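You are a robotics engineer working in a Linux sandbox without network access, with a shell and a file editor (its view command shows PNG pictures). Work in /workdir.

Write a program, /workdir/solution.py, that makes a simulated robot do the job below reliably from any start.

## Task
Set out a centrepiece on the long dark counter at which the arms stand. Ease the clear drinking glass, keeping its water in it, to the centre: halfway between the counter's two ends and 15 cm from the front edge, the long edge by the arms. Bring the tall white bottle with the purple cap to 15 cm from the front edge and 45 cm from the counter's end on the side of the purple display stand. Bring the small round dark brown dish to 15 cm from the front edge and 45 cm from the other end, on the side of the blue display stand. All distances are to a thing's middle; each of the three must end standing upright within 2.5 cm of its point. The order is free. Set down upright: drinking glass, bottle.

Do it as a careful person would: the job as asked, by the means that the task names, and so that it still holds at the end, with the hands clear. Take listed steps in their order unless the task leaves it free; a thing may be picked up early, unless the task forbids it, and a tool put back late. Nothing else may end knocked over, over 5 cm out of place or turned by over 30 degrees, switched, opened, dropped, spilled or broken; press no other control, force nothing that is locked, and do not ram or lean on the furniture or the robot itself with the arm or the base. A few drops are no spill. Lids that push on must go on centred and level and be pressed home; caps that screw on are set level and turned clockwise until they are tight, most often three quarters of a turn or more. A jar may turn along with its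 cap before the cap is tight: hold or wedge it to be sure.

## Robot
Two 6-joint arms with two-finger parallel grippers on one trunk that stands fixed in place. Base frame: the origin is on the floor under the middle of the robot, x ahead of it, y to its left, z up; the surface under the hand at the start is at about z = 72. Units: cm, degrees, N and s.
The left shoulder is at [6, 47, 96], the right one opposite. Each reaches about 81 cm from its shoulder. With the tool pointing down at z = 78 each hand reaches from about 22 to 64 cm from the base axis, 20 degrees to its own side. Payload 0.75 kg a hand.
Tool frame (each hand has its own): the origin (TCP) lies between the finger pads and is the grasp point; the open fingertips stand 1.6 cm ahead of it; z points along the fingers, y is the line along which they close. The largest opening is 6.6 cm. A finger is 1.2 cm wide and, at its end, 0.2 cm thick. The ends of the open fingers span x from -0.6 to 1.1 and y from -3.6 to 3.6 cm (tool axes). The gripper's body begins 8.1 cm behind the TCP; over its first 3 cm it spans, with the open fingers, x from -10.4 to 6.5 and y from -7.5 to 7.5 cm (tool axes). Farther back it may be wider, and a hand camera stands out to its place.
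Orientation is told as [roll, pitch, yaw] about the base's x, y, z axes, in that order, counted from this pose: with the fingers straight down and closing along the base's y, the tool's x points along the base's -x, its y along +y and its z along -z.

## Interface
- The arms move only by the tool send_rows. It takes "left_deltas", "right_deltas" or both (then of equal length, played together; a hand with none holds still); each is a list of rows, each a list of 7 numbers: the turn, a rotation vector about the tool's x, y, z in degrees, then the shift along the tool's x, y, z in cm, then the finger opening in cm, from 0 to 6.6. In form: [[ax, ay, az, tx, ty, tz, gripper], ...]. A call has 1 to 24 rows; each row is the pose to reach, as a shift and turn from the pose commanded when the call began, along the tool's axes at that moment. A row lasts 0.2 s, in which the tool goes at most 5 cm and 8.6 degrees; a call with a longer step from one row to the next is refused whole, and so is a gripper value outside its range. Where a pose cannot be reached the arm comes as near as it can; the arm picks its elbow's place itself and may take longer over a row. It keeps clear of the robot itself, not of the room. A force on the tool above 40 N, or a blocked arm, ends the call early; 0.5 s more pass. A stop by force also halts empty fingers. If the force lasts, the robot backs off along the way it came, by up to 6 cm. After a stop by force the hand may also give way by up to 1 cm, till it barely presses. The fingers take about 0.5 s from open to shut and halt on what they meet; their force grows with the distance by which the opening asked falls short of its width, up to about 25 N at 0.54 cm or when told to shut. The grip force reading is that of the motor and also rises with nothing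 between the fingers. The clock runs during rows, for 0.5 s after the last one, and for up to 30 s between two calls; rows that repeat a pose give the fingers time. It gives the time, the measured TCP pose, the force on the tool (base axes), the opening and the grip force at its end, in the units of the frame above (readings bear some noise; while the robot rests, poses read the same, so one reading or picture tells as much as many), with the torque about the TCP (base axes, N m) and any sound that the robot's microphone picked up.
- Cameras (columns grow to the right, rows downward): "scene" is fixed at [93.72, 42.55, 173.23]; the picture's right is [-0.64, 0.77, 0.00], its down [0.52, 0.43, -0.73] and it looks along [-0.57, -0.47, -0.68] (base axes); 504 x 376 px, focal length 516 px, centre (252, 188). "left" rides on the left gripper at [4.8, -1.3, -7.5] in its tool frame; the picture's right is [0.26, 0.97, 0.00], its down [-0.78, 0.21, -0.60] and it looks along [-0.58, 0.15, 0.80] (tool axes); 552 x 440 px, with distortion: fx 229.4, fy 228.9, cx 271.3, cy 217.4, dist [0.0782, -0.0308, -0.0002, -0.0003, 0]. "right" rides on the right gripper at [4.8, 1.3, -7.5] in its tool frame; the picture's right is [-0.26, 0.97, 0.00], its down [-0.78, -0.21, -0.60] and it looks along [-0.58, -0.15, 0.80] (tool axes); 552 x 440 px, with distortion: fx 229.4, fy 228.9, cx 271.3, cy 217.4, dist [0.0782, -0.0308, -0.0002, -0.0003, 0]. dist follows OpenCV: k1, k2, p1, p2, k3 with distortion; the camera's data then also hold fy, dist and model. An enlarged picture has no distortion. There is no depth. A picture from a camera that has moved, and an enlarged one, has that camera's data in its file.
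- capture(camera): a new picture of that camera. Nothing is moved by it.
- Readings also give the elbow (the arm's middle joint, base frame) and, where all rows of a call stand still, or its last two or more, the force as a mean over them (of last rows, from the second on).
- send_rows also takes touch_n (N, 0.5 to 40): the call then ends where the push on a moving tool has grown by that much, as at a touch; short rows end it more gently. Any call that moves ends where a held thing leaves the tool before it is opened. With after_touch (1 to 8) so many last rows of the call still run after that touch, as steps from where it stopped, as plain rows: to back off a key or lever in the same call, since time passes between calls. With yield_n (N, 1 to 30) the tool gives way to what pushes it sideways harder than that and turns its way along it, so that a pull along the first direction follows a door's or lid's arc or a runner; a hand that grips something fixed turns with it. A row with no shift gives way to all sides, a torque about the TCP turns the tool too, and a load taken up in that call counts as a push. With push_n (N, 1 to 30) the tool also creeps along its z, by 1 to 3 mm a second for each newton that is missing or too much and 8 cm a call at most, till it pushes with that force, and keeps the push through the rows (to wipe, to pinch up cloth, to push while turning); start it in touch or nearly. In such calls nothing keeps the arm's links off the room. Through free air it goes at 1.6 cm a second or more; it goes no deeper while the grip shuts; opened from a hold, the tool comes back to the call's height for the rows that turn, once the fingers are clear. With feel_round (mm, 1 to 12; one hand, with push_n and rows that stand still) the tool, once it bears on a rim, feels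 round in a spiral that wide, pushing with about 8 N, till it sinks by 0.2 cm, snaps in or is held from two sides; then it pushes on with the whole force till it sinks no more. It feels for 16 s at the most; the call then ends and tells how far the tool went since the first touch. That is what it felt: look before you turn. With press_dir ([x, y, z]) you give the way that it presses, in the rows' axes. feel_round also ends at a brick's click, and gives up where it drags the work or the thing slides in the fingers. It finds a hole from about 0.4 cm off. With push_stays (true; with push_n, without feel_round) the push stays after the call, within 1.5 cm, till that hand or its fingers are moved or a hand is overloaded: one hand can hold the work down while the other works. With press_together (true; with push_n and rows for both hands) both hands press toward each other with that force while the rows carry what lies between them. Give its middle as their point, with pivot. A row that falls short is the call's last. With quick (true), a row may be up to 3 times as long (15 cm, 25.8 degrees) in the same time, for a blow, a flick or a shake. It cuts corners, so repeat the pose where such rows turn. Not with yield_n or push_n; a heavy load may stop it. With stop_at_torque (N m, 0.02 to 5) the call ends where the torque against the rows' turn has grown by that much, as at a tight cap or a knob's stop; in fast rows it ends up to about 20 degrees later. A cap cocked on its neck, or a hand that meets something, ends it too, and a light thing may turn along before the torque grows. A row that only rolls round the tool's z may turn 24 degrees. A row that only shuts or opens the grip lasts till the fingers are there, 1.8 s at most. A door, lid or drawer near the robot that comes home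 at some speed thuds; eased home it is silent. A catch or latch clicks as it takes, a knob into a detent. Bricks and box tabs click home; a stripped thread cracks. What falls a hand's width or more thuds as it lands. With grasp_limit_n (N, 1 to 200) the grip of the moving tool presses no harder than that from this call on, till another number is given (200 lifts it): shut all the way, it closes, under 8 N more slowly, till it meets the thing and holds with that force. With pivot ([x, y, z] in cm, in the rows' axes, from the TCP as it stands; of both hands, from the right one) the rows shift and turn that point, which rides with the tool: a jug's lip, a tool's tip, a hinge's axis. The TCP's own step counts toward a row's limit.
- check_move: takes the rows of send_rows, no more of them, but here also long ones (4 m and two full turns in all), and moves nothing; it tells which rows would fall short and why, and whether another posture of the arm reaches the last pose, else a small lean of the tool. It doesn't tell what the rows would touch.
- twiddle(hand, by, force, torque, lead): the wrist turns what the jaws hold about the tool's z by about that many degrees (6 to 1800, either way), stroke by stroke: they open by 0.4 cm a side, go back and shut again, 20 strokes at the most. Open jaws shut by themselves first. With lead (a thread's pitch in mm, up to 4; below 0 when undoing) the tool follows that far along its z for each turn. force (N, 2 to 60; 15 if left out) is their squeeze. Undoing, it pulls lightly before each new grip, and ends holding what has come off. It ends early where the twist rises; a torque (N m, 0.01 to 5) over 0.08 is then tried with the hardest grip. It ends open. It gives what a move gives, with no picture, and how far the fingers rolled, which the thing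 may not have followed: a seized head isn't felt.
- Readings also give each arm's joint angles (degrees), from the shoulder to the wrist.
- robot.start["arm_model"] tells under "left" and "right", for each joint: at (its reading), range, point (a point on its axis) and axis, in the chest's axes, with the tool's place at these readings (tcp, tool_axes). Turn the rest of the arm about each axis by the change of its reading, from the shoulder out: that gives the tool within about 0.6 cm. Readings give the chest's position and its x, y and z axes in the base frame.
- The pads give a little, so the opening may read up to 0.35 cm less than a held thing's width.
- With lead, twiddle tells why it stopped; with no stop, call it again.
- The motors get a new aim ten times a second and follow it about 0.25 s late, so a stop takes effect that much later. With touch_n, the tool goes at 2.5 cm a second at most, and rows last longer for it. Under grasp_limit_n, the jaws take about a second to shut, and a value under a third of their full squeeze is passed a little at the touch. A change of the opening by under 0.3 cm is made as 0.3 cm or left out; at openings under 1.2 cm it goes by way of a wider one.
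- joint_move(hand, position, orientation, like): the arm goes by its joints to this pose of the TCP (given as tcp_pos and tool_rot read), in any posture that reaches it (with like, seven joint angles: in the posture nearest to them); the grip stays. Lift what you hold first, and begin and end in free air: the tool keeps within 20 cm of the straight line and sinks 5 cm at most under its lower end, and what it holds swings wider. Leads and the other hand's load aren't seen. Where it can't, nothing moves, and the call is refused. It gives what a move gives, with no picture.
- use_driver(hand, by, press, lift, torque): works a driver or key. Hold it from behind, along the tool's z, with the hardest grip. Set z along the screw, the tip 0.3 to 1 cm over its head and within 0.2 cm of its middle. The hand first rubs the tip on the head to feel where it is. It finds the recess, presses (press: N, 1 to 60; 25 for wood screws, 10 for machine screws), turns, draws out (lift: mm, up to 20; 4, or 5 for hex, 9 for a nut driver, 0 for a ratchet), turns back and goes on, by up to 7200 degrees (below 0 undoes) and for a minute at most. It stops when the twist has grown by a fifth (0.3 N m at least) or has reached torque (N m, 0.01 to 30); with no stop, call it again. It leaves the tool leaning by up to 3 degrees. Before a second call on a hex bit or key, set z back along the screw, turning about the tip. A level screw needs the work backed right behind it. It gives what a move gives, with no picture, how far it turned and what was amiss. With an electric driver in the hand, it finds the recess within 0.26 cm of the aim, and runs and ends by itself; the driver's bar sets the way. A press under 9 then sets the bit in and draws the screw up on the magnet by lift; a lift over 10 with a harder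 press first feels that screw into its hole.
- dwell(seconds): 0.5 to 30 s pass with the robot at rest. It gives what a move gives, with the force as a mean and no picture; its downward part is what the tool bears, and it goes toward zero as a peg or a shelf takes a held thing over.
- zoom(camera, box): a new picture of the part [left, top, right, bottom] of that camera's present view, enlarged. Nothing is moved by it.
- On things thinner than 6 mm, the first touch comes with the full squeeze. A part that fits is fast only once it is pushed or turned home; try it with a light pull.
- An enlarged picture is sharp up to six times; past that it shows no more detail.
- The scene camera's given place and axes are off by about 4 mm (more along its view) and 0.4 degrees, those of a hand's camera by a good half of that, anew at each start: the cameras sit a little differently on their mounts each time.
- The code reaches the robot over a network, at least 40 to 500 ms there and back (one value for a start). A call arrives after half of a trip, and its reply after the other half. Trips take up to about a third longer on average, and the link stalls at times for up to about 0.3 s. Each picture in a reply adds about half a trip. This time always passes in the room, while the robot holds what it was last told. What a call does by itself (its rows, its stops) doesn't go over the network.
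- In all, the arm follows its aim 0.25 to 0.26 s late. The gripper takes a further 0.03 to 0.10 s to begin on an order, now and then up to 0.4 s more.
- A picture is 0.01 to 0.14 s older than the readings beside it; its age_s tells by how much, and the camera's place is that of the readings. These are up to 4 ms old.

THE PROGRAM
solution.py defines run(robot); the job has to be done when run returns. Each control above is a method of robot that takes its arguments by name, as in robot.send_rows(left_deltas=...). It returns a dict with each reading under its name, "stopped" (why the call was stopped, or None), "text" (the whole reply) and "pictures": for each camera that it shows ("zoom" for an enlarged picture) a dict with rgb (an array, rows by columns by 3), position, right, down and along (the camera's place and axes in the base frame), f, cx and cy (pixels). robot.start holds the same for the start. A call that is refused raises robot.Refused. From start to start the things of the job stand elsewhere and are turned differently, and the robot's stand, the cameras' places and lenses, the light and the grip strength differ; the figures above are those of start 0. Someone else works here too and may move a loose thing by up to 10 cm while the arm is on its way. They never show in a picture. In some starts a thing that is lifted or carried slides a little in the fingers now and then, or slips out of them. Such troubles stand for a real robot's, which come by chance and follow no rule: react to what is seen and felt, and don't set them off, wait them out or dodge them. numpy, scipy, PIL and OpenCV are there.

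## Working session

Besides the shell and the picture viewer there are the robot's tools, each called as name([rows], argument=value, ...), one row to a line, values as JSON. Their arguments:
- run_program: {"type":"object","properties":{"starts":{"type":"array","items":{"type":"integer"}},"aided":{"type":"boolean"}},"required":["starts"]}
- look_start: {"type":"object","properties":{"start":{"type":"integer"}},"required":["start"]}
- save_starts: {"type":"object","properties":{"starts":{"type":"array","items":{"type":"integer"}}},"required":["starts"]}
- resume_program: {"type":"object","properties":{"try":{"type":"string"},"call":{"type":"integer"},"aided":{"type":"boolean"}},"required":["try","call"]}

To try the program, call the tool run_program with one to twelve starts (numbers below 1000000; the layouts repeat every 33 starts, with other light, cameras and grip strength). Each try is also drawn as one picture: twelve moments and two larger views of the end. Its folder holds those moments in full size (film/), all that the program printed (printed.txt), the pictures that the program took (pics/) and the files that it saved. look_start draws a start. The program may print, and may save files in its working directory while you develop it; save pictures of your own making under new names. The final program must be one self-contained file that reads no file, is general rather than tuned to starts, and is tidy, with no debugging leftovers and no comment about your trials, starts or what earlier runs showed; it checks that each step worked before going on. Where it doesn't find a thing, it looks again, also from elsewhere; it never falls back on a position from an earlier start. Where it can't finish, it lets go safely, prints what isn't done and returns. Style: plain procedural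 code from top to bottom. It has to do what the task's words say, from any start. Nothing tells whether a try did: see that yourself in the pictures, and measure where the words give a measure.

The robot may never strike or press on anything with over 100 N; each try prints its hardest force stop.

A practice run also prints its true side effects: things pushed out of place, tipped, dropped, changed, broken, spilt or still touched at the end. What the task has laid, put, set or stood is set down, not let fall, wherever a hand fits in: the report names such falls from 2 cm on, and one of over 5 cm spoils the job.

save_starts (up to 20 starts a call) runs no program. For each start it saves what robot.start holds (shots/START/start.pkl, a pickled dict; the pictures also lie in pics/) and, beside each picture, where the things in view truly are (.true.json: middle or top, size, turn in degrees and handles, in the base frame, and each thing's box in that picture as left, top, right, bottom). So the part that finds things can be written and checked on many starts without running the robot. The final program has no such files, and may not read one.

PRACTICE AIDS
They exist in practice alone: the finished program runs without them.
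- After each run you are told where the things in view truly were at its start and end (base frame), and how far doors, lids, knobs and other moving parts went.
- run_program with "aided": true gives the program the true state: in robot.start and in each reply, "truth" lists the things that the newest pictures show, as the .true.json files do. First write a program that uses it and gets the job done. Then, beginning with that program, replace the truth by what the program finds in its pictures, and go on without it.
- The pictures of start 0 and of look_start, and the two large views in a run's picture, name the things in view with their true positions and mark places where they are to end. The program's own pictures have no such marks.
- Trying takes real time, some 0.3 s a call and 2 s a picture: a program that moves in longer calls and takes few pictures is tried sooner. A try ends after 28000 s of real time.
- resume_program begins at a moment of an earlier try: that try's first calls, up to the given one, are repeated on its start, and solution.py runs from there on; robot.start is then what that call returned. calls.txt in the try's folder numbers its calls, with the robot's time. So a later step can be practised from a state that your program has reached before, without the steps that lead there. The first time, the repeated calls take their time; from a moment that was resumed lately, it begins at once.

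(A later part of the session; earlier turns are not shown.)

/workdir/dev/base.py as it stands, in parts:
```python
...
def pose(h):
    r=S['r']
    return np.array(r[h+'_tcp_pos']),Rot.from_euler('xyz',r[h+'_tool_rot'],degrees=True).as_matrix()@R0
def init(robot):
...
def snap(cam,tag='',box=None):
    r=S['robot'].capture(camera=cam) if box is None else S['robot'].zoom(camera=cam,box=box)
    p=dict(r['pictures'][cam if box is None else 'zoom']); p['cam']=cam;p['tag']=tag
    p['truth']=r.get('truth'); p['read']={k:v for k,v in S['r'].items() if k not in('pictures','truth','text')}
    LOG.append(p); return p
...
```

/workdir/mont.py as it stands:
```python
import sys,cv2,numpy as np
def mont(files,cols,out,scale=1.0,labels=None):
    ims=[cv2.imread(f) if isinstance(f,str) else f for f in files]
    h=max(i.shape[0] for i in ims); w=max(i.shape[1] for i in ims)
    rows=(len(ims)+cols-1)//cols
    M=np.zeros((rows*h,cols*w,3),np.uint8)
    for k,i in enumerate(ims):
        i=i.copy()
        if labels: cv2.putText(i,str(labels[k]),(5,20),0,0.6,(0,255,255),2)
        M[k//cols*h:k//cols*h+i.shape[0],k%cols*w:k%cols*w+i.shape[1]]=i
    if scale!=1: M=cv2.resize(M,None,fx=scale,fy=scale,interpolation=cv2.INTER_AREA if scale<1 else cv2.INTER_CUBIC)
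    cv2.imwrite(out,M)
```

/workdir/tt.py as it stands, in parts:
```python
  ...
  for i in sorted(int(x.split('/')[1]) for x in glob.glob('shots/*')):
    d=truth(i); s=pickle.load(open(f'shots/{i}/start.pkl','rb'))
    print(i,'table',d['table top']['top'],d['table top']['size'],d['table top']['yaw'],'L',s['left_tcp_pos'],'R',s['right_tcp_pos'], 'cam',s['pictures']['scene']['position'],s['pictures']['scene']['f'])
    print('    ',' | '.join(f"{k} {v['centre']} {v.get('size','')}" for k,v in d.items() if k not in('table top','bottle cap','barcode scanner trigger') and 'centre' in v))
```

run_program(starts=[0,2,5], aided=true)

```text
start 0: the program ran to its end; ended at 53 s after 44 calls; force stops 0; side effects: none; picture: runs/004_start0/film.png
truly, at the start (base frame, cm): drinking glass middle [34.0, -54.8, 78.2], turned -102.0 degrees; table top top [59.7, -10.0, 72.0], turned -90.0 degrees; lotion bottle middle [29.2, 1.9, 84.4], turned 170.0 degrees; small dish middle [35.8, -40.2, 73.6], turned 27.0 degrees; bottle cap middle [29.2, 1.9, 96.3], turned 170.0 degrees; sponge middle [53.0, -57.0, 73.6]; barcode scanner trigger middle [54.1, -67.5, 84.5], turned to -0.0 degrees (shut 0.0, open 12.0); barcode scanner middle [57.5, -67.5, 81.6], turned -90.0 degrees
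truly, at the end (base frame, cm): drinking glass middle [34.0, -54.8, 78.2], turned -102.0 degrees; table top top [59.7, -10.0, 72.0], turned -90.0 degrees; lotion bottle middle [29.2, 1.9, 84.4], turned 170.0 degrees; small dish middle [35.8, -40.2, 73.6], turned 27.0 degrees; barcode scanner trigger middle [54.1, -67.5, 84.5], turned to -0.0 degrees (shut 0.0, open 12.0); barcode scanner middle [57.5, -67.5, 81.6], turned -90.0 degrees; ink pad middle [53.4, 44.0, 72.7], turned -90.0 degrees; sponge middle [53.0, -57.0, 73.6]
truly, parts that move: barcode scanner trigger turns from 0 (shut) to 12 (open) degrees: -0 at the start, -0 to -0 on the way, -0 at the end; ink pad lid turns from 0 (shut) to 178 (open) degrees: 178 at the start, 178 to 178 on the way, 178 at the end
6 0.0 q [52.2, 8.9, 0.0, 83.0, -7.9, 82.7, 52.8] 
1 t 7.7 [32.46, -31.24, 107.46] [-0.1, -0.2, 0.1] F [11.7, 6.8, 4.6] gap 6.6 0.1 q [30.9, -9.8, 0.0, 98.1, -0.2, 91.5, 30.8] 
2 t 9.6 [35.34, -50.18, 108.28] [0.7, -0.6, 0.1] F [-11.9, 1.2, -9.2] gap 6.6 0.1 q [-6.7, -12.3, 0.0, 99.2, 0.7, 92.7, -6.8] 
3 t 12.9 [38.18, -25.56, 105.82] [-0.4, -0.2, -90.1] F [-12.5, -8.3, -7.8] gap 6.6 0.1 q [33.7, 5.5, 0.0, 83.5, 0.1, 91.4, 123.7] 
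4 t 14.8 [38.61, -44.22, 109.24] [-0.9, -9.7, -89.8] F [14.9, 2.3, 5.3] gap 6.6 0.0 q [10.6, -4.5, 0.0, 89.6, -9.4, 97.4, 99.4] 
5 t 16.3 [37.39, -38.59, 112.62] [1.3, -29.6, -90.6] F [-11.1, -7.8, -9.0] gap 6.6 0.1 q [30.5, 0.6, 0.0, 81.6, -27.6, 110.5, 113.7] 
6 t 19.9 [37.9, -44.86, 110.26] [-0.3, -0.1, -0.1] F [-10.8, -0.5, -7.4] gap 6.6 0.0 q [4.0, -7.2, 0.0, 90.0, -0.3, 97.1, 4.1] 
7 t 23.1 [37.94, -44.95, 111.96] [0.4, -24.7, 89.5] F [-12.2, 3.9, -8.6] gap 6.6 0.1 q [-11.1, -5.9, 0.0, 88.9, 24.6, 101.2, -96.8] 
8 t 25.3 [37.76, -22.51, 107.94] [0.3, -24.8, 90.2] F [-12.0, -6.4, -6.3] gap 6.6 0.0 q [26.8, -0.5, 0.0, 90.5, 22.5, 79.4, -65.6] 
9 t 28.8 [30.54, -46.42, 109.76] [0.5, 0.0, 0.3] F [9.5, 1.0, 3.0] gap 6.6 0.0 q [1.0, -21.1, 0.0, 104.3, 0.5, 96.9, 0.7] 
0 t 30.5 [33.59, 15.56, 104.47] [-0.1, -10.3, -0.2] F [-9.3, 11.1, -5.1] gap 6.6 0.1 q [52.6, 7.0, 0.0, 84.8, -8.2, 82.0, 53.1] 
1 t 32.1 [32.56, 31.16, 107.67] [-0.1, -0.2, -0.4] F [11.3, -7.3, 4.3] gap 6.6 0.1 q [30.9, -9.6, 0.0, 97.5, 0.0, 91.9, 30.5] 
2 t 34.0 [35.26, 50.04, 107.99] [-0.7, -0.2, 0.3] F [-12.2, -1.3, -9.3] gap 6.6 0.0 q [-6.4, -12.3, 0.0, 99.7, 0.7, 92.6, -6.1] 
3 t 37.3 [38.15, 25.66, 106.03] [0.0, -0.4, 89.7] F [-11.6, 9.3, -8.3] gap 6.6 0.0 q [33.7, 5.2, 0.0, 83.5, -0.3, 91.4, 123.4] 
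4 t 39.2 [38.33, 44.3, 109.26] [0.7, -9.4, 90.0] F [13.1, -2.9, 4.4] gap 6.6 0.0 q [10.4, -5.1, 0.0, 90.2, -9.2, 97.2, 99.4] 
5 t 40.7 [37.61, 38.49, 112.46] [-0.4, -29.8, 90.1] F [-12.6, 8.5, -9.5] gap 6.6 0.2 q [30.3, 1.6, 0.0, 80.8, -27.5, 111.1, 113.3] 
6 t 44.0 [37.9, 44.87, 110.13] [0.6, -0.4, 0.7] F [-12.3, 1.2, -9.0] gap 6.6 0.1 q [4.2, -7.4, 0.0, 90.5, -0.6, 96.6, 4.8] 
7 t 47.3 [37.87, 45.06, 111.93] [0.0, -25.0, -90.0] F [-11.9, -3.4, -10.1] gap 6.6 0.0 q [-11.5, -6.1, 0.0, 89.3, 24.9, 101.0, -97.6] 
8 t 49.4 [37.71, 22.43, 107.97] [-0.3, -24.8, -90.2] F [-10.8, 7.0, -6.0] gap 6.6 0.0 q [27.0, -0.4, 0.0, 90.3, 22.5, 79.5, -65.4] 
9 t 52.7 [30.83, 46.3, 109.78] [-0.6, 0.1, -0.5] F [12.5, -0.6, 5.6] gap 6.6 0.1 q [1.1, -20.5, 0.0, 103.7, 0.6, 96.9, 0.7]

start 2: the program ran to its end; ended at 53 s after 43 calls; force stops 0; side effects: none; picture: runs/004_start2/film.png
truly, at the start (base frame, cm): drinking glass middle [36.6, -23.4, 78.2], turned -83.0 degrees; table top top [64.7, 0.0, 72.0], turned -90.0 degrees; lotion bottle middle [42.8, 43.6, 84.4], turned 169.0 degrees; small dish middle [44.0, -10.3, 73.6], turned 76.0 degrees; bottle cap middle [42.8, 43.6, 96.3], turned 169.0 degrees
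truly, at the end (base frame, cm): drinking glass middle [36.6, -23.4, 78.2], turned -83.0 degrees; table top top [64.7, 0.0, 72.0], turned -90.0 degrees; lotion bottle middle [42.8, 43.6, 84.4], turned 169.0 degrees; small dish middle [44.0, -10.3, 73.6], turned 76.0 degrees; bottle cap middle [42.8, 43.6, 96.3], turned 169.0 degrees; barcode scanner trigger middle [59.1, -57.5, 84.5], turned to -0.0 degrees (shut 0.0, open 12.0); barcode scanner middle [62.5, -57.5, 81.6], turned -90.0 degrees
truly, parts that move: barcode scanner trigger turns from 0 (shut) to 12 (open) degrees: -0 at the start, -0 to -0 on the way, -0 at the end
6 0.0 q [52.2, 6.7, 0.0, 85.2, -7.8, 81.6, 53.0] 
1 t 6.3 [32.52, -31.26, 107.73] [0.2, -0.4, -0.1] F [11.6, 8.1, 6.1] gap 6.6 0.0 q [30.7, -9.9, 0.0, 97.7, 0.0, 91.7, 30.8] 
2 t 8.3 [35.19, -50.0, 107.96] [0.7, 0.1, 0.2] F [-12.5, 1.8, -9.7] gap 6.6 0.1 q [-6.4, -12.3, 0.0, 99.7, 0.7, 92.8, -6.6] 
3 t 11.6 [38.5, -25.45, 105.97] [-0.2, -0.4, -89.9] F [-12.8, -9.7, -9.5] gap 6.6 0.2 q [33.6, 6.1, 0.0, 82.4, -0.2, 91.8, 123.5] 
4 t 13.5 [38.58, -44.36, 109.52] [-0.2, -9.6, -90.2] F [14.5, 3.3, 5.8] gap 6.6 0.0 q [10.3, -4.9, 0.0, 89.5, -9.4, 97.3, 99.5] 
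5 t 15.1 [37.19, -38.46, 112.51] [0.1, -29.8, -89.8] F [-13.1, -8.9, -10.7] gap 6.6 0.1 q [30.6, 0.9, 0.0, 81.5, -27.4, 111.3, 113.4] 
6 t 18.6 [37.9, -45.01, 110.0] [-0.3, -0.5, -0.5] F [-13.4, 0.1, -10.8] gap 6.6 0.2 q [3.8, -7.5, 0.0, 90.9, -0.4, 96.2, 4.2] 
7 t 22.0 [37.95, -45.0, 112.03] [0.4, -25.0, 89.5] F [-12.9, 4.4, -10.9] gap 6.6 0.1 q [-11.3, -5.8, 0.0, 88.7, 24.9, 101.4, -97.0] 
8 t 24.1 [37.84, -22.29, 108.12] [0.5, -24.4, 90.3] F [-12.9, -8.6, -7.4] gap 6.6 0.1 q [27.2, 0.2, 0.0, 89.3, 22.2, 80.2, -65.1] 
9 t 27.6 [30.51, -46.49, 109.43] [0.9, -0.4, 0.5] F [8.9, 1.4, 2.8] gap 6.6 0.1 q [0.5, -21.5, 0.0, 105.2, 0.9, 95.9, 0.0] 
0 t 29.3 [33.66, 15.47, 104.53] [-0.1, -10.4, 0.4] F [-7.5, 11.1, -5.0] gap 6.6 0.0 q [52.6, 7.2, 0.0, 84.4, -8.2, 82.1, 53.6] 
1 t 31.1 [32.75, 31.34, 107.16] [-0.2, -0.2, -0.6] F [11.6, -7.8, 4.6] gap 6.6 0.0 q [30.4, -9.5, 0.0, 98.4, 0.1, 90.9, 29.8] 
2 t 33.0 [35.36, 50.21, 108.47] [-0.7, -0.3, -0.1] F [-11.0, -1.9, -8.7] gap 6.6 0.0 q [-6.8, -12.1, 0.0, 98.5, 0.7, 93.4, -6.9] 
3 t 36.3 [38.17, 25.46, 105.94] [0.2, -0.4, 90.1] F [-12.1, 8.6, -8.9] gap 6.6 0.1 q [33.9, 5.6, 0.0, 83.2, -0.2, 91.6, 124.0] 
4 t 38.2 [38.46, 44.32, 109.27] [0.8, -9.6, 89.8] F [13.7, -3.2, 4.7] gap 6.6 0.1 q [10.4, -4.8, 0.0, 90.0, -9.4, 97.3, 99.2] 
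5 t 40.0 [37.39, 38.5, 112.53] [-0.9, -29.8, 90.8] F [-12.3, 8.7, -10.2] gap 6.6 0.1 q [30.6, 1.1, 0.0, 81.3, -27.6, 111.0, 114.1] 
6 t 43.3 [38.1, 44.83, 110.11] [0.4, -0.2, 0.0] F [-11.9, -0.2, -9.5] gap 6.6 0.1 q [4.1, -6.9, 0.0, 90.1, -0.4, 96.7, 4.0] 
7 t 46.7 [37.94, 45.0, 111.94] [-0.5, -25.2, -89.6] F [-12.3, -3.6, -9.5] gap 6.6 0.0 q [-11.5, -5.8, 0.0, 88.9, 25.0, 101.3, -97.2] 
8 t 48.8 [37.94, 22.29, 108.11] [0.0, -24.5, -90.0] F [-11.8, 6.8, -6.1] gap 6.6 0.0 q [27.2, -0.1, 0.0, 89.6, 22.0, 79.5, -64.8] 
9 t 52.1 [30.74, 46.63, 109.65] [-0.7, -0.1, -0.6] F [12.1, -1.0, 6.4] gap 6.6 0.0 q [0.3, -20.8, 0.0, 104.2, 0.7, 96.6, -0.3]

start 5: the program ran to its end; ended at 49 s after 43 calls; force stops 0; side effects: none; picture: runs/004_start5/film.png
truly, at the start (base frame, cm): drinking glass middle [48.8, -39.9, 78.2], turned -80.0 degrees; table top top [54.7, -5.0, 72.0], turned -90.0 degrees; lotion bottle middle [38.6, 32.5, 84.4], turned 9.0 degrees; small dish middle [41.1, -18.2, 73.6], turned 171.0 degrees; bottle cap middle [38.6, 32.5, 96.3], turned 9.0 degrees; barcode scanner trigger middle [49.1, -62.5, 84.5], turned to -0.0 degrees (shut 0.0, open 12.0); sponge middle [48.0, -52.0, 73.6]; barcode scanner middle [52.5, -62.5, 81.6], turned -90.0 degrees; slip pad middle [49.8, 35.0, 72.4], turned 2.0 degrees; back half of the business basics paperback middle [76.7, -16.5, 77.7], turned to -0.0 degrees (shut 0.0, open 178.0); back half of the hundred years paperback middle [74.9, -16.3, 75.3], turned to -0.0 degrees (shut 0.0, open 178.0)
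truly, at the end (base frame, cm): drinking glass middle [48.8, -39.9, 78.2], turned -80.0 degrees; table top top [54.7, -5.0, 72.0], turned -90.0 degrees; lotion bottle middle [38.6, 32.5, 84.4], turned 9.0 degrees; small dish middle [41.1, -18.2, 73.6], turned 171.0 degrees; bottle cap middle [38.6, 32.5, 96.3], turned 9.0 degrees; barcode scanner trigger middle [49.1, -62.5, 84.5], turned to -0.0 degrees (shut 0.0, open 12.0); barcode scanner middle [52.5, -62.5, 81.6], turned -90.0 degrees; sponge middle [48.0, -52.0, 73.6]; ink pad middle [48.4, 49.0, 72.7], turned -90.0 degrees; slip pad middle [49.8, 35.0, 72.4], turned 2.0 degrees
truly, parts that move: barcode scanner trigger turns from 0 (shut) to 12 (open) degrees: -0 at the start, -0 to -0 on the way, -0 at the end; back half of the business basics paperback turns from 0 (shut) to 178 (open) degrees: -0 at the start, -0 to -0 on the way, -0 at the end; back half of the hundred years paperback turns from 0 (shut) to 178 (open) degrees: -0 at the start, -0 to -0 on the way, -0 at the end; ink pad lid turns from 0 (shut) to 178 (open) degrees: 178 at the start, 178 to 178 on the way, 178 at the end
.0 q [52.9, 7.5, 0.0, 84.6, -8.3, 82.2, 53.7] 
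1 t 6.4 [32.4, -31.35, 107.64] [0.3, -0.1, 0.1] F [10.6, 6.5, 5.0] gap 6.6 0.0 q [30.5, -10.0, 0.0, 98.1, 0.2, 91.8, 30.4] 
2 t 8.2 [35.4, -50.42, 108.2] [0.8, -0.3, 0.0] F [-11.8, 1.9, -9.3] gap 6.6 0.2 q [-7.2, -12.0, 0.0, 98.9, 0.8, 92.9, -7.2] 
3 t 11.3 [38.08, -25.49, 105.76] [-0.2, -0.7, -90.0] F [-12.3, -8.2, -7.1] gap 6.6 0.0 q [34.1, 5.5, 0.0, 83.6, -0.4, 91.4, 124.0] 
4 t 13.1 [38.41, -44.27, 109.53] [-0.4, -9.4, -89.8] F [13.5, 2.8, 5.5] gap 6.6 0.0 q [10.4, -5.1, 0.0, 89.7, -9.2, 97.4, 99.2] 
5 t 14.5 [37.51, -38.53, 112.37] [0.3, -29.7, -90.1] F [-11.6, -6.9, -9.7] gap 6.6 0.1 q [30.3, 1.3, 0.0, 81.3, -27.4, 110.8, 113.4] 
6 t 17.6 [37.98, -44.84, 110.03] [-0.8, -0.5, -0.5] F [-12.8, -0.8, -10.6] gap 6.6 0.0 q [4.4, -7.2, 0.0, 90.5, -0.9, 96.4, 4.8] 
7 t 20.8 [38.03, -45.04, 112.07] [0.2, -25.3, 90.0] F [-12.0, 3.9, -10.1] gap 6.6 0.0 q [-11.6, -5.6, 0.0, 88.5, 25.2, 101.5, -97.5] 
8 t 22.8 [37.88, -22.32, 107.89] [0.5, -24.6, 90.0] F [-12.5, -7.2, -6.2] gap 6.6 0.1 q [27.0, 0.1, 0.0, 89.8, 22.4, 79.6, -65.1] 
9 t 26.0 [30.58, -46.45, 109.77] [0.6, -0.3, 0.6] F [10.6, 2.1, 5.8] gap 6.6 0.1 q [0.8, -21.2, 0.0, 104.3, 0.6, 96.7, 0.2] 
0 t 27.6 [33.71, 15.56, 104.56] [-0.3, -10.3, -0.1] F [-9.5, 11.5, -5.6] gap 6.6 0.0 q [52.4, 7.0, 0.0, 84.6, -8.0, 81.9, 52.9] 
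1 t 29.1 [32.75, 31.29, 107.54] [0.0, 0.0, -0.2] F [12.4, -7.7, 5.3] gap 6.6 0.1 q [30.5, -9.3, 0.0, 97.4, 0.0, 91.9, 30.2] 
2 t 30.9 [35.17, 50.22, 108.18] [-0.8, -0.5, 0.0] F [-11.7, -1.3, -9.0] gap 6.6 0.2 q [-6.9, -12.6, 0.0, 99.6, 0.8, 92.6, -6.9] 
3 t 34.1 [38.2, 25.36, 105.79] [0.1, -0.5, 89.9] F [-14.1, 9.6, -9.9] gap 6.6 0.1 q [34.0, 5.8, 0.0, 83.2, -0.3, 91.4, 123.9] 
4 t 35.9 [38.61, 44.46, 109.54] [0.7, -9.4, 90.0] F [14.8, -2.0, 5.8] gap 6.6 0.1 q [10.0, -4.7, 0.0, 89.2, -9.2, 97.7, 99.0] 
5 t 37.2 [37.29, 38.39, 112.39] [-0.7, -29.6, 90.3] F [-13.1, 8.4, -10.2] gap 6.6 0.0 q [30.7, 0.9, 0.0, 81.8, -27.3, 110.7, 114.0] 
6 t 40.4 [37.94, 44.86, 110.12] [0.6, -0.3, 0.6] F [-14.1, 0.6, -10.6] gap 6.6 0.0 q [4.2, -7.2, 0.0, 90.3, -0.7, 96.7, 4.7] 
7 t 43.6 [37.97, 45.09, 112.04] [-0.1, -24.7, -89.8] F [-14.1, -5.5, -10.5] gap 6.6 0.1 q [-11.4, -5.9, 0.0, 88.7, 24.7, 101.3, -97.2] 
8 t 45.5 [37.65, 22.37, 108.01] [-0.7, -24.8, -90.3] F [-11.8, 7.2, -7.6] gap 6.6 0.0 q [27.0, -0.2, 0.0, 90.0, 22.6, 80.0, -65.5] 
9 t 48.7 [30.62, 46.41, 109.6] [-0.6, 0.0, -0.7] F [11.5, -0.8, 3.8] gap 6.6 0.0 q [0.9, -21.0, 0.0, 104.4, 0.6, 96.6, 0.3]
```

```bash
cd /workdir; ls runs; python3 -c "
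from mont import *
import pickle,glob
L=pickle.load(open(glob.glob('runs/004*/log.pkl')[0],'rb'))
mont([p['rgb'][:,:,::-1] for p in L[:20]],5,'v/z.png',scale=0.72,labels=[p['cam']+p['tag'] for p in L])
"
```

```text
002_start14
003_start13
004_start0
004_start2
004_start5
```

View /workdir/v/z.png

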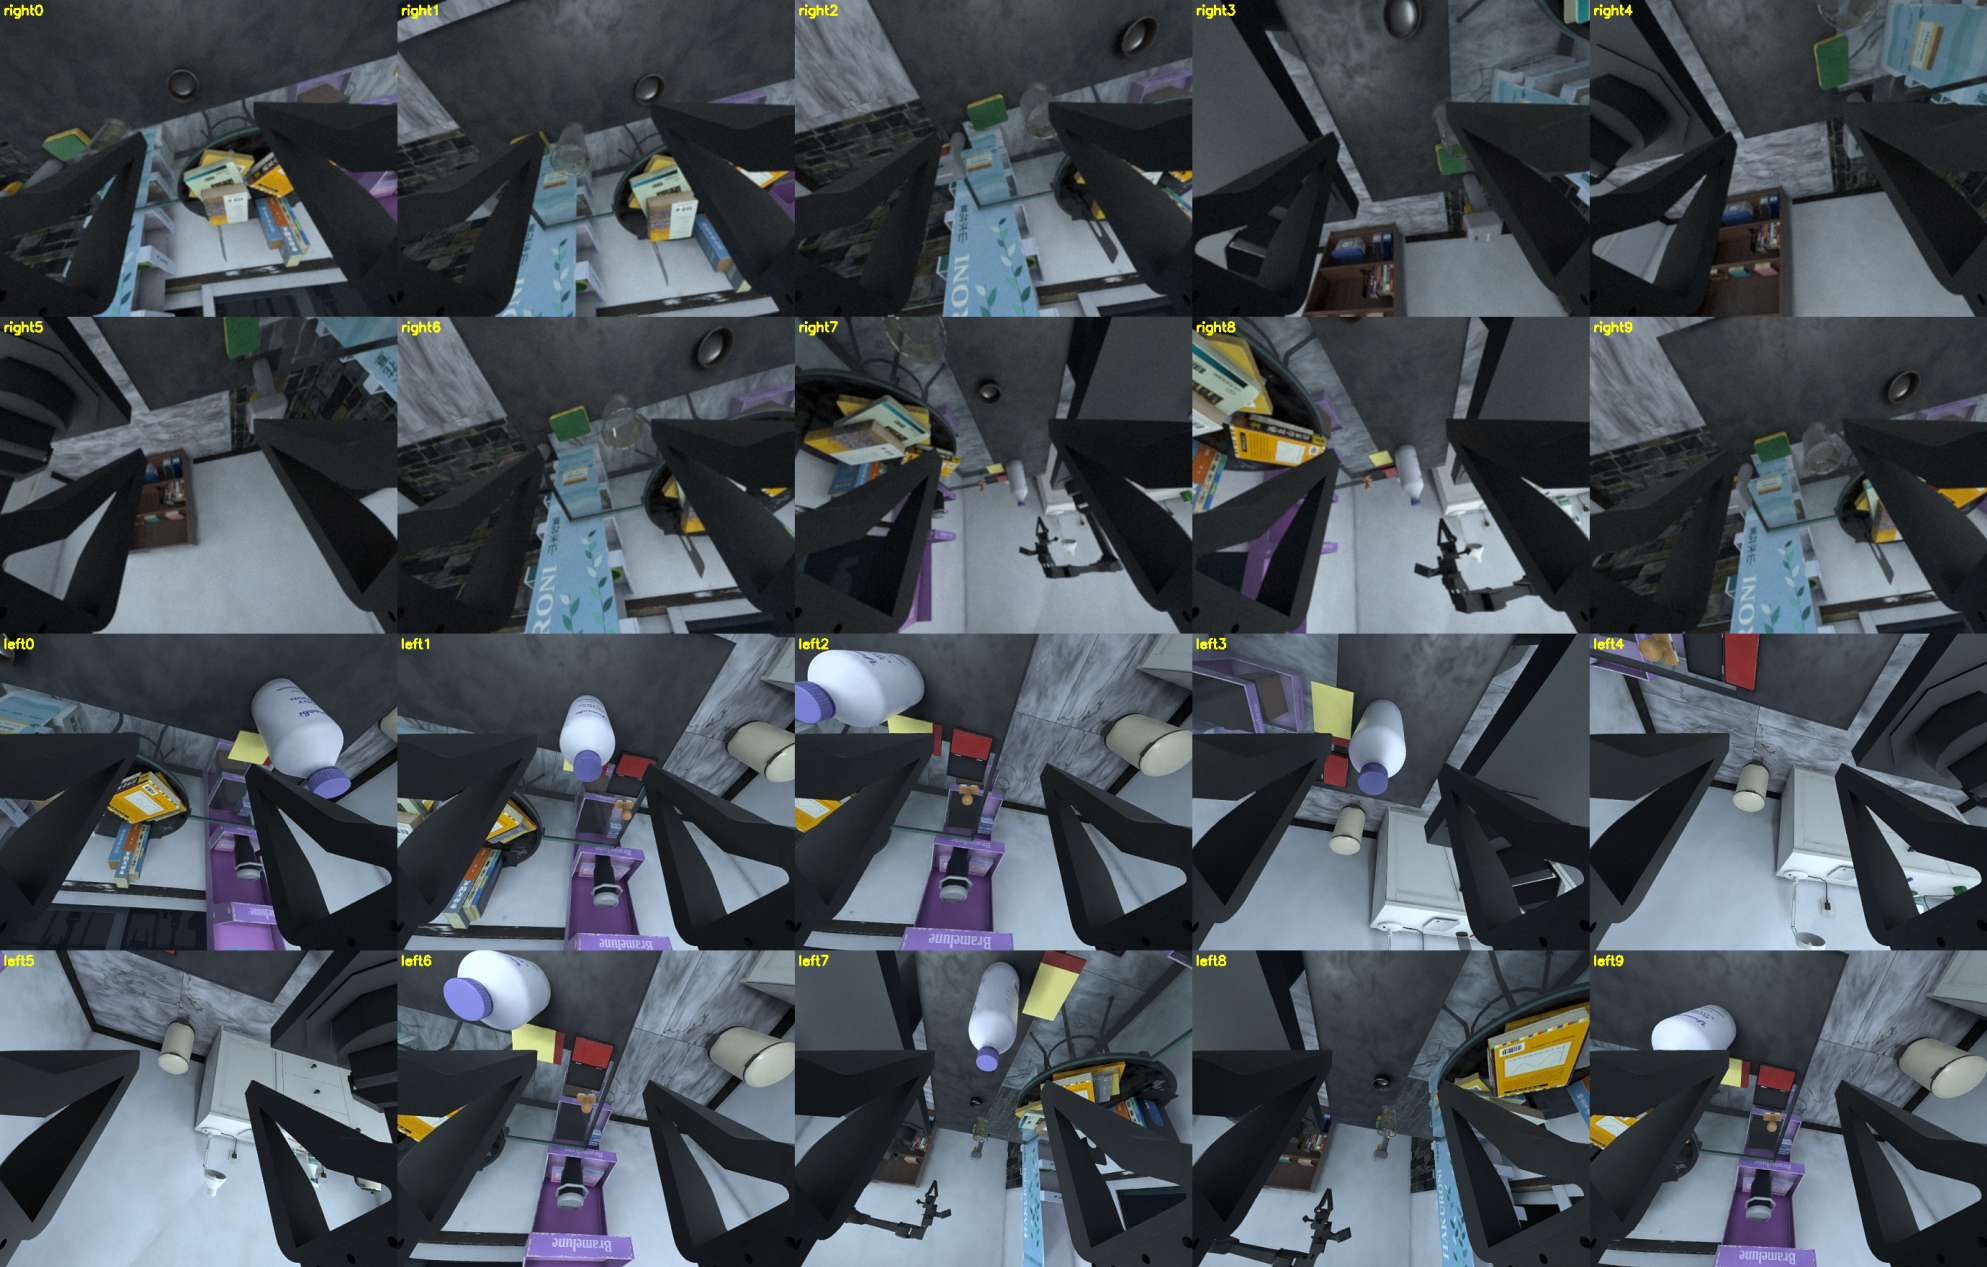

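```bash
cd /workdir; python3 - <<'E'
import pickle,numpy as np,glob,cv2
from scipy.spatial.transform import Rotation as Rot
from mont import mont
R0=np.diag([-1.,1,-1])
st={'left':[],'right':[]}
for i in range(20):
    s=pickle.load(open(f'shots/{i}/start.pkl','rb'))
    o=[]
    for h in('left','right'):
        p=s['pictures'][h];R=Rot.from_euler('xyz',s[h+'_tool_rot'],degrees=True).as_matrix()@R0
        o.append((np.round(R.T@(p['position']-s[h+'_tcp_pos']),1).tolist(),np.round(R.T@p['along'],2).tolist(),p['f'],p['cx'],p['cy'],p['dist'][0].item(),p['rgb'].shape[:2]))
        st[h].append(p['rgb'])
    if i<6: print(i,o)
for f in glob.glob('runs/004*/log.pkl'):
    for p in pickle.load(open(f,'rb'))[:20]: st[p['cam']].append(p['rgb'])
ims=[]
for h in st:
    a=np.array(st[h]).max(3); m=np.percentile(a,95,axis=0).astype(np.uint8)
    im=cv2.cvtColor(m,cv2.COLOR_GRAY2BGR)
    for x in range(0,552,50): cv2.line(im,(x,0),(x,440),(0,120,0),1); cv2.putText(im,str(x),(x,10),0,0.35,(0,0,255))
    for y in range(0,440,50): cv2.line(im,(0,y),(552,y),(0,120,0),1); cv2.putText(im,str(y),(0,y),0,0.35,(0,0,255))
    ims.append(im)
mont(ims,2,'v/z.png',scale=1.4)
E
```

```text
0 [([4.8, -1.2, -7.5], [-0.58, 0.15, 0.8], 229.4, 271.3, 217.4, 0.0782, (440, 552)), ([4.7, 1.3, -7.4], [-0.58, -0.15, 0.8], 229.4, 271.3, 217.4, 0.0782, (440, 552))]
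1 [([4.8, -1.3, -7.5], [-0.58, 0.15, 0.8], 229.4, 271.3, 217.4, 0.0782, (440, 552)), ([4.7, 1.3, -7.4], [-0.58, -0.15, 0.8], 229.4, 271.3, 217.4, 0.0782, (440, 552))]
2 [([4.8, -1.3, -7.5], [-0.58, 0.15, 0.8], 229.4, 271.3, 217.4, 0.0782, (440, 552)), ([4.8, 1.3, -7.5], [-0.58, -0.15, 0.8], 229.4, 271.3, 217.4, 0.0782, (440, 552))]
3 [([4.7, -1.2, -7.5], [-0.58, 0.15, 0.8], 229.4, 271.3, 217.4, 0.0782, (440, 552)), ([4.8, 1.3, -7.4], [-0.58, -0.15, 0.8], 229.4, 271.3, 217.4, 0.0782, (440, 552))]
4 [([4.8, -1.2, -7.5], [-0.58, 0.15, 0.8], 229.4, 271.3, 217.4, 0.0782, (440, 552)), ([4.7, 1.3, -7.4], [-0.58, -0.15, 0.8], 229.4, 271.3, 217.4, 0.0782, (440, 552))]
5 [([4.8, -1.2, -7.5], [-0.58, 0.15, 0.8], 229.4, 271.3, 217.4, 0.0782, (440, 552)), ([4.7, 1.2, -7.4], [-0.58, -0.15, 0.8], 229.4, 271.3, 217.4, 0.0782, (440, 552))]
```

View /workdir/v/z.png

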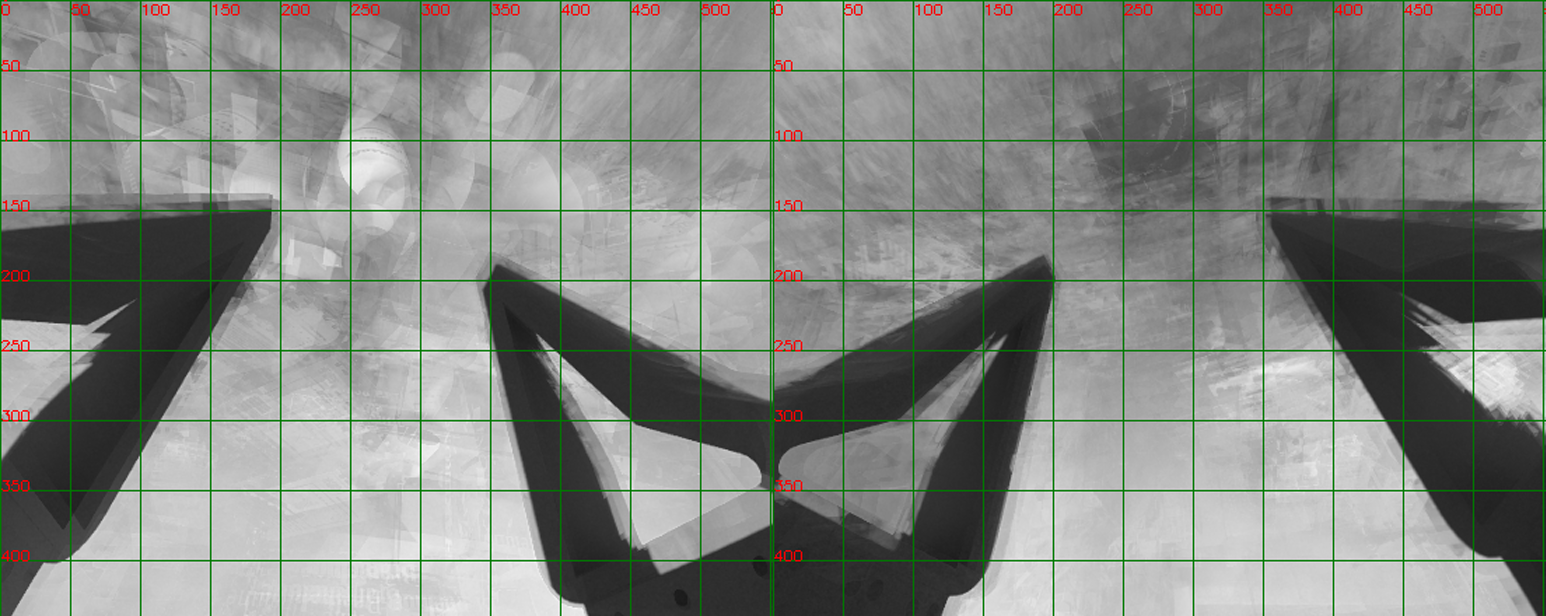

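```bash
cd /workdir/dev; cat > sfm.py <<'E'
import pickle,numpy as np,glob,cv2,sys
from scipy.spatial.transform import Rotation as Rot
from scipy.optimize import least_squares
R0=np.diag([-1.,1,-1])
def fmask(cam):
    m=np.full((440,552),255,np.uint8)
    for P in ([(-20,130),(204,130),(204,170),(60,410),(20,440),(-20,440)],[(352,173),(572,262),(572,440),(385,440),(333,205)]):
        P=np.array(P)
        if cam=='right': P[:,0]=545-P[:,0]
        cv2.fillPoly(m,[P],0)
    return m
def rays(p,uv):
    K=np.array([[p['f'],0,p['cx']],[0,p.get('fy',p['f']),p['cy']],[0,0,1]])
    n=cv2.undistortPoints(np.array(uv,float).reshape(-1,1,2),K,np.array(p.get('dist',np.zeros(5)))).reshape(-1,2)
    d=np.c_[n,np.ones(len(n))]@np.array([p['right'],p['down'],p['along']])
    return d/np.linalg.norm(d,axis=1)[:,None]
def sfm(L):
    sift=cv2.SIFT_create(contrastThreshold=0.01); F=[]
    for p in L:
        g=cv2.cvtColor(p['rgb'],cv2.COLOR_RGB2GRAY)
        k,d=sift.detectAndCompute(g,fmask(p['cam']) if p['cam']!='scene' else None)
        F.append((rays(p,[x.pt for x in k]),d))
    I=[];J=[];A=[];B=[]
    bf=cv2.BFMatcher()
    for i in range(len(L)):
        for j in range(i):
            m=[a for a,b in bf.knnMatch(F[i][1],F[j][1],2) if a.distance<0.72*b.distance]
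            if len(m)<12: continue
            a=F[i][0][[x.queryIdx for x in m]];b=F[j][0][[x.trainIdx for x in m]]
            t=L[i]['position']-L[j]['position'];t=t/np.linalg.norm(t)
            ok=np.abs(np.cross(a,b)@t)<0.12
            if ok.sum()<12: continue
            I+=[i]*ok.sum();J+=[j]*ok.sum();A.append(a[ok]);B.append(b[ok])
    I=np.array(I);J=np.array(J);A=np.vstack(A);B=np.vstack(B)
    C=np.array([p['position'] for p in L]);n=len(L)
    sr=np.array([0.4 if p['cam']=='scene' else 5 for p in L])[:,None]
    def res(x,sc):
        x=x.reshape(n,6);R=Rot.from_rotvec(x[:,:3],degrees=True).as_matrix()
        a=np.einsum('nij,nj->ni',R[I],A);b=np.einsum('nij,nj->ni',R[J],B)
        t=(C+x[:,3:])[I]-(C+x[:,3:])[J]
        e=np.einsum('ni,ni->n',np.cross(a,b),t)/np.sqrt((np.cross(t,a)**2).sum(1)+(np.cross(t,b)**2).sum(1))
        e=np.sign(e)*np.sqrt(np.log1p((e/sc)**2))*sc/0.002
        return np.r_[e,(x[:,:3]/sr).ravel(),x[:,3:].ravel()/0.6]
    x=np.zeros(n*6)
    for sc in(0.03,0.008,0.002):
        x=least_squares(res,x,args=(sc,),max_nfev=15).x
    return x.reshape(n,6),np.bincount(np.r_[I,J],minlength=n)
if __name__=='__main__':
  for f in sorted(glob.glob('../runs/004*/log.pkl')):
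    L=pickle.load(open(f,'rb'))[:20]
    x,c=sfm(L); print(f)
    pickle.dump(x,open(f.replace('log','sfm'),'wb'))
    for p,xx,cc in zip(L,x,c):
        R=Rot.from_euler('xyz',p['read'][p['cam']+'_tool_rot'],degrees=True).as_matrix()@R0
        print(p['cam'][0],p['tag'],cc,'base',np.round(xx[:3],1),'tool',np.round(R.T@xx[:3],1),'dp',np.round(xx[3:],1))
E
time python3 sfm.py
```

```text
../runs/004_start0/log.pkl
r 0 190 base [1.4 2.2 0.5] tool [-1.4  2.1 -0.3] dp [ 0.2 -0.1  0.4]
r 1 590 base [2.1 0.8 0.6] tool [-2.1  0.8 -0.6] dp [-0.1 -0.3  0.1]
r 2 976 base [ 3.  -1.1  0.7] tool [-3.  -1.1 -0.7] dp [ 0.4 -0.1  0.1]
r 3 351 base [1.7 0.4 0.6] tool [ 0.4  1.7 -0.6] dp [-1.6  0.3 -0.8]
r 4 559 base [ 2.7 -0.2  0.6] tool [-0.3  2.7 -0.5] dp [-0.9  0.2 -0.3]
r 5 432 base [2.1 1.  0. ] tool [ 0.9  2.1 -0.5] dp [-0.7  0.2 -0.7]
r 6 1005 base [ 2.8 -0.5  0.9] tool [-2.8 -0.5 -0.9] dp [ 0.3 -0.1  0.3]
r 7 184 base [ 3.8 -1.6 -1. ] tool [ 1.8 -3.9  0.2] dp [0.  0.2 0.3]
r 8 114 base [ 3.2  0.4 -1.2] tool [ 0.2 -3.2  1.2] dp [ 0.7 -0.2  0.4]
r 9 1019 base [ 2.9 -0.7  1. ] tool [-2.9 -0.7 -1. ] dp [ 0.1 -0.1 -0. ]
l 0 142 base [-0.1 -0.5  1.9] tool [-0.2 -0.5 -1.9] dp [1.2 0.1 0.6]
l 1 706 base [ 0.7 -1.2  2.3] tool [-0.8 -1.2 -2.3] dp [ 1.4 -1.1  0.1]
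l 2 1090 base [ 0.4 -2.   1.8] tool [-0.4 -2.  -1.8] dp [-0.1  0.6  0.2]
l 3 238 base [ 0.3 -1.8  2.3] tool [ 1.8 -0.3 -2.3] dp [ 0.4 -0.1  0.7]
l 4 640 base [ 1.1 -2.6  2. ] tool [ 2.2 -1.1 -2.5] dp [ 0.3 -0.8 -0.6]
l 5 584 base [ 0.6 -3.6  1.7] tool [ 2.2 -0.6 -3.3] dp [ 0.2 -0.8 -0.5]
l 6 1102 base [ 0.4 -2.1  1.9] tool [-0.3 -2.1 -1.9] dp [-0.4  0.3  0.3]
l 7 227 base [-0.7  0.   4. ] tool [-1.7 -0.7 -3.6] dp [-0.7  0.2 -0.2]
l 8 324 base [-0.9  0.2  4. ] tool [-1.5 -0.9 -3.7] dp [-0.3  1.  -0.6]
l 9 1039 base [ 0.3 -2.1  1.8] tool [-0.4 -2.1 -1.8] dp [-0.6  0.5  0. ]
../runs/004_start2/log.pkl
r 0 221 base [ 0.4 -0.4  1.6] tool [-0.7 -0.4 -1.5] dp [-0.  -0.4  0.3]
r 1 709 base [ 0.7 -1.3  1.6] tool [-0.8 -1.3 -1.6] dp [-0.4 -0.1  0.1]
r 2 1005 base [ 0.7 -2.1  1.6] tool [-0.7 -2.1 -1.6] dp [ 0.2 -0.1  0.3]
r 3 254 base [ 0.6 -0.9  1.2] tool [-0.9  0.6 -1.2] dp [ 0.2 -0.1  0. ]
r 4 455 base [ 0.7 -1.3  1.3] tool [-1.4  0.7 -1.1] dp [ 0.3 -0.2  0.3]
r 5 476 base [ 0.3 -0.7  1.4] tool [-1.3  0.3 -0.9] dp [-1.2  0.9 -0.6]
r 6 948 base [ 0.7 -1.9  1.6] tool [-0.7 -1.9 -1.6] dp [ 0.1 -0.1  0.3]
r 7 84 base [ 1.9 -2.3  0. ] tool [ 2.1 -1.9 -1. ] dp [-0.7 -0.  -0.4]
r 8 91 base [ 1.8 -1.3  0.6] tool [ 1.  -1.7 -1.1] dp [0.6 0.1 0. ]
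r 9 995 base [ 0.7 -2.   1.7] tool [-0.7 -2.  -1.8] dp [-0.  -0.1  0.1]
l 0 160 base [-1.5 -0.   1.9] tool [ 1.2 -0.  -2.1] dp [ 0.2 -0.2  0.8]
l 1 405 base [-0.9 -0.6  2. ] tool [ 0.9 -0.6 -2. ] dp [ 0.7 -1.   0.4]
l 2 682 base [-1.3 -1.6  1.7] tool [ 1.3 -1.6 -1.7] dp [ 0.2 -0.2  0.2]
l 3 123 base [-1.  -0.5  2. ] tool [ 0.5  1.  -2. ] dp [ 0.5  0.9 -0.7]
l 4 307 base [-1.1 -1.7  1.8] tool [ 1.4  1.1 -2.1] dp [ 0.9  0.3 -0.6]
l 5 316 base [-0.8 -3.   1. ] tool [ 2.1  0.8 -2.3] dp [-0.7  0.1 -1.4]
l 6 723 base [-1.3 -1.6  1.6] tool [ 1.3 -1.5 -1.7] dp [-0.3 -0.1  0.4]
l 7 121 base [ 4.8 -0.8  6.2] tool [-3.4  4.8 -5.3] dp [-0.9  0.   1.2]
l 8 120 base [ 4.9 -0.3  6.3] tool [-2.9  4.9 -5.6] dp [ 0.   0.3 -0.9]
l 9 669 base [-1.3 -1.5  1.7] tool [ 1.3 -1.5 -1.7] dp [ 0.2 -0.   0.1]
../runs/004_start5/log.pkl
r 0 102 base [1.4 2.7 1. ] tool [-1.5  2.7 -0.8] dp [-0.7 -0.2  0.8]
r 1 357 base [2.2 0.9 0.5] tool [-2.2  0.9 -0.5] dp [-0.2  0.4 -0.1]
r 2 804 base [ 2.2 -1.   0.6] tool [-2.2 -1.  -0.6] dp [ 0.2  0.1 -0. ]
r 3 210 base [1.7 2.3 0.3] tool [ 2.3  1.7 -0.3] dp [ 1.6 -0.6 -1. ]
r 4 363 base [2.8 0.5 1.2] tool [ 0.3  2.8 -1.2] dp [-0.5  0.   1.3]
r 5 289 base [2.9 2.  1.4] tool [ 1.1  2.9 -2.2] dp [-0.4 -0.6  1.4]
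r 6 786 base [ 2.3 -0.3  0.8] tool [-2.3 -0.3 -0.7] dp [0.2 0.2 0. ]
r 7 139 base [ 2.9 -2.3  1.5] tool [ 1.4 -2.9 -2.3] dp [-0.1  0.6 -0.6]
r 8 153 base [ 3.2 -0.3  1.2] tool [-0.2 -3.2 -1.3] dp [-0.7 -0.4 -0.6]
r 9 759 base [ 2.3 -0.7  0.8] tool [-2.3 -0.7 -0.8] dp [-0.   0.2 -0.1]
l 0 87 base [ 1.3 -0.6  0.8] tool [-1.5 -0.7 -0.6] dp [ 0.2 -0.5 -0.2]
l 1 533 base [ 1.6 -0.2  1. ] tool [-1.6 -0.2 -1. ] dp [-0.4 -0.3 -0.3]
l 2 853 base [1.1 1.1 1.1] tool [-1.1  1.1 -1.1] dp [-0.6 -0.7 -0.2]
l 3 142 base [ 2.1 -0.1  1.5] tool [ 0.  -2.1 -1.5] dp [ 0.6  0.8 -1.8]
l 4 360 base [1.2 1.1 1.4] tool [-1.3 -1.2 -1.2] dp [0.4 0.6 0.5]
l 5 406 base [1.7 0.  1.2] tool [-0.6 -1.7 -1. ] dp [-0.4 -0.   0.3]
l 6 924 base [1.2 0.8 1.1] tool [-1.3  0.8 -1.1] dp [-0.6 -0.3 -0.2]
l 7 177 base [0.7 2.6 1.2] tool [ 1.8  0.7 -2.2] dp [ 0.6 -0.2  0.3]
l 8 186 base [1.2 1.6 1. ] tool [ 1.   1.2 -1.5] dp [1.1 1.1 0.8]
l 9 842 base [1.2 0.9 1.2] tool [-1.2  0.9 -1.2] dp [-0.4 -0.5 -0.1]
real	0m39.659s
user	1m10.564s
sys	0m0.742s
```

```bash
cd /workdir/dev; cat > vis0.py <<'E'
import pickle,glob,sys
import numpy as np, cv2
from scipy.spatial.transform import Rotation as Rot
from scipy.optimize import least_squares
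sys.path.insert(0,'..')
from mont import mont
R0=np.diag([-1.,1,-1]); TOP=72.
FINGER=np.array([[-0.7,0,1.7],[1.2,0,1.7],[1.2,0.4,1.7],[-2.2,0,-4.5],[2.6,0,-3.5],[2.6,3.0,-3.0],[2.6,6,-3.0],[-2.2,6,-4.5]])
def project(v,P):
    q=(np.asarray(P)-v['C'])@v['R'].T@v['K'].T
    return q[...,:2]/np.maximum(q[...,2:],1e-3)
def mkview(p):
    K=np.array([[p['f'],0,p['cx']],[0,p.get('fy',p['f']),p['cy']],[0,0,1]])
    rgb=p['rgb']; ok=np.ones(rgb.shape[:2],np.uint8)
    if 'dist' in p:
        rgb=cv2.undistort(rgb,K,p['dist']); ok=cv2.undistort(ok,K,p['dist'])
    v=dict(K=K,C=np.array(p['position']),R=np.array([p['right'],p['down'],p['along']]),rgb=rgb,cam=p['cam'])
    if p['cam']!='scene':
        r=p['read'];h=p['cam']
        Rt=Rot.from_euler('xyz',r[h+'_tool_rot'],degrees=True).as_matrix()@R0
        for s in(1,-1):
            P=(FINGER+[0,r[h+'_finger_gap']/2,0])*[1,s,1]
            uv=project(v,P@Rt.T+r[h+'_tcp_pos'])
            cv2.fillConvexPoly(ok,cv2.convexHull(uv.astype(np.int32)),0)
            v.setdefault('f',[]).append(cv2.convexHull(uv.astype(np.int32)))
    v['ok']=cv2.erode(ok,np.ones((9,9),np.uint8))>0
    return v
if __name__=='__main__':
    L=pickle.load(open('../runs/003_start13/log.pkl','rb'));M=pickle.load(open('../runs/004_start2/log.pkl','rb'))
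    ims=[]
    for p in [L[3],L[6],L[8],M[4],M[14],M[11]]:
        v=mkview(p);im=(255*(v['rgb'][:,:,::-1]/255.)**0.6).astype(np.uint8).copy()
        cv2.polylines(im,v['f'],True,(0,255,0));ims.append(im)
    mont(ims,3,'../v/z.png')
E
python3 vis0.py
```

```text
(no output)
```

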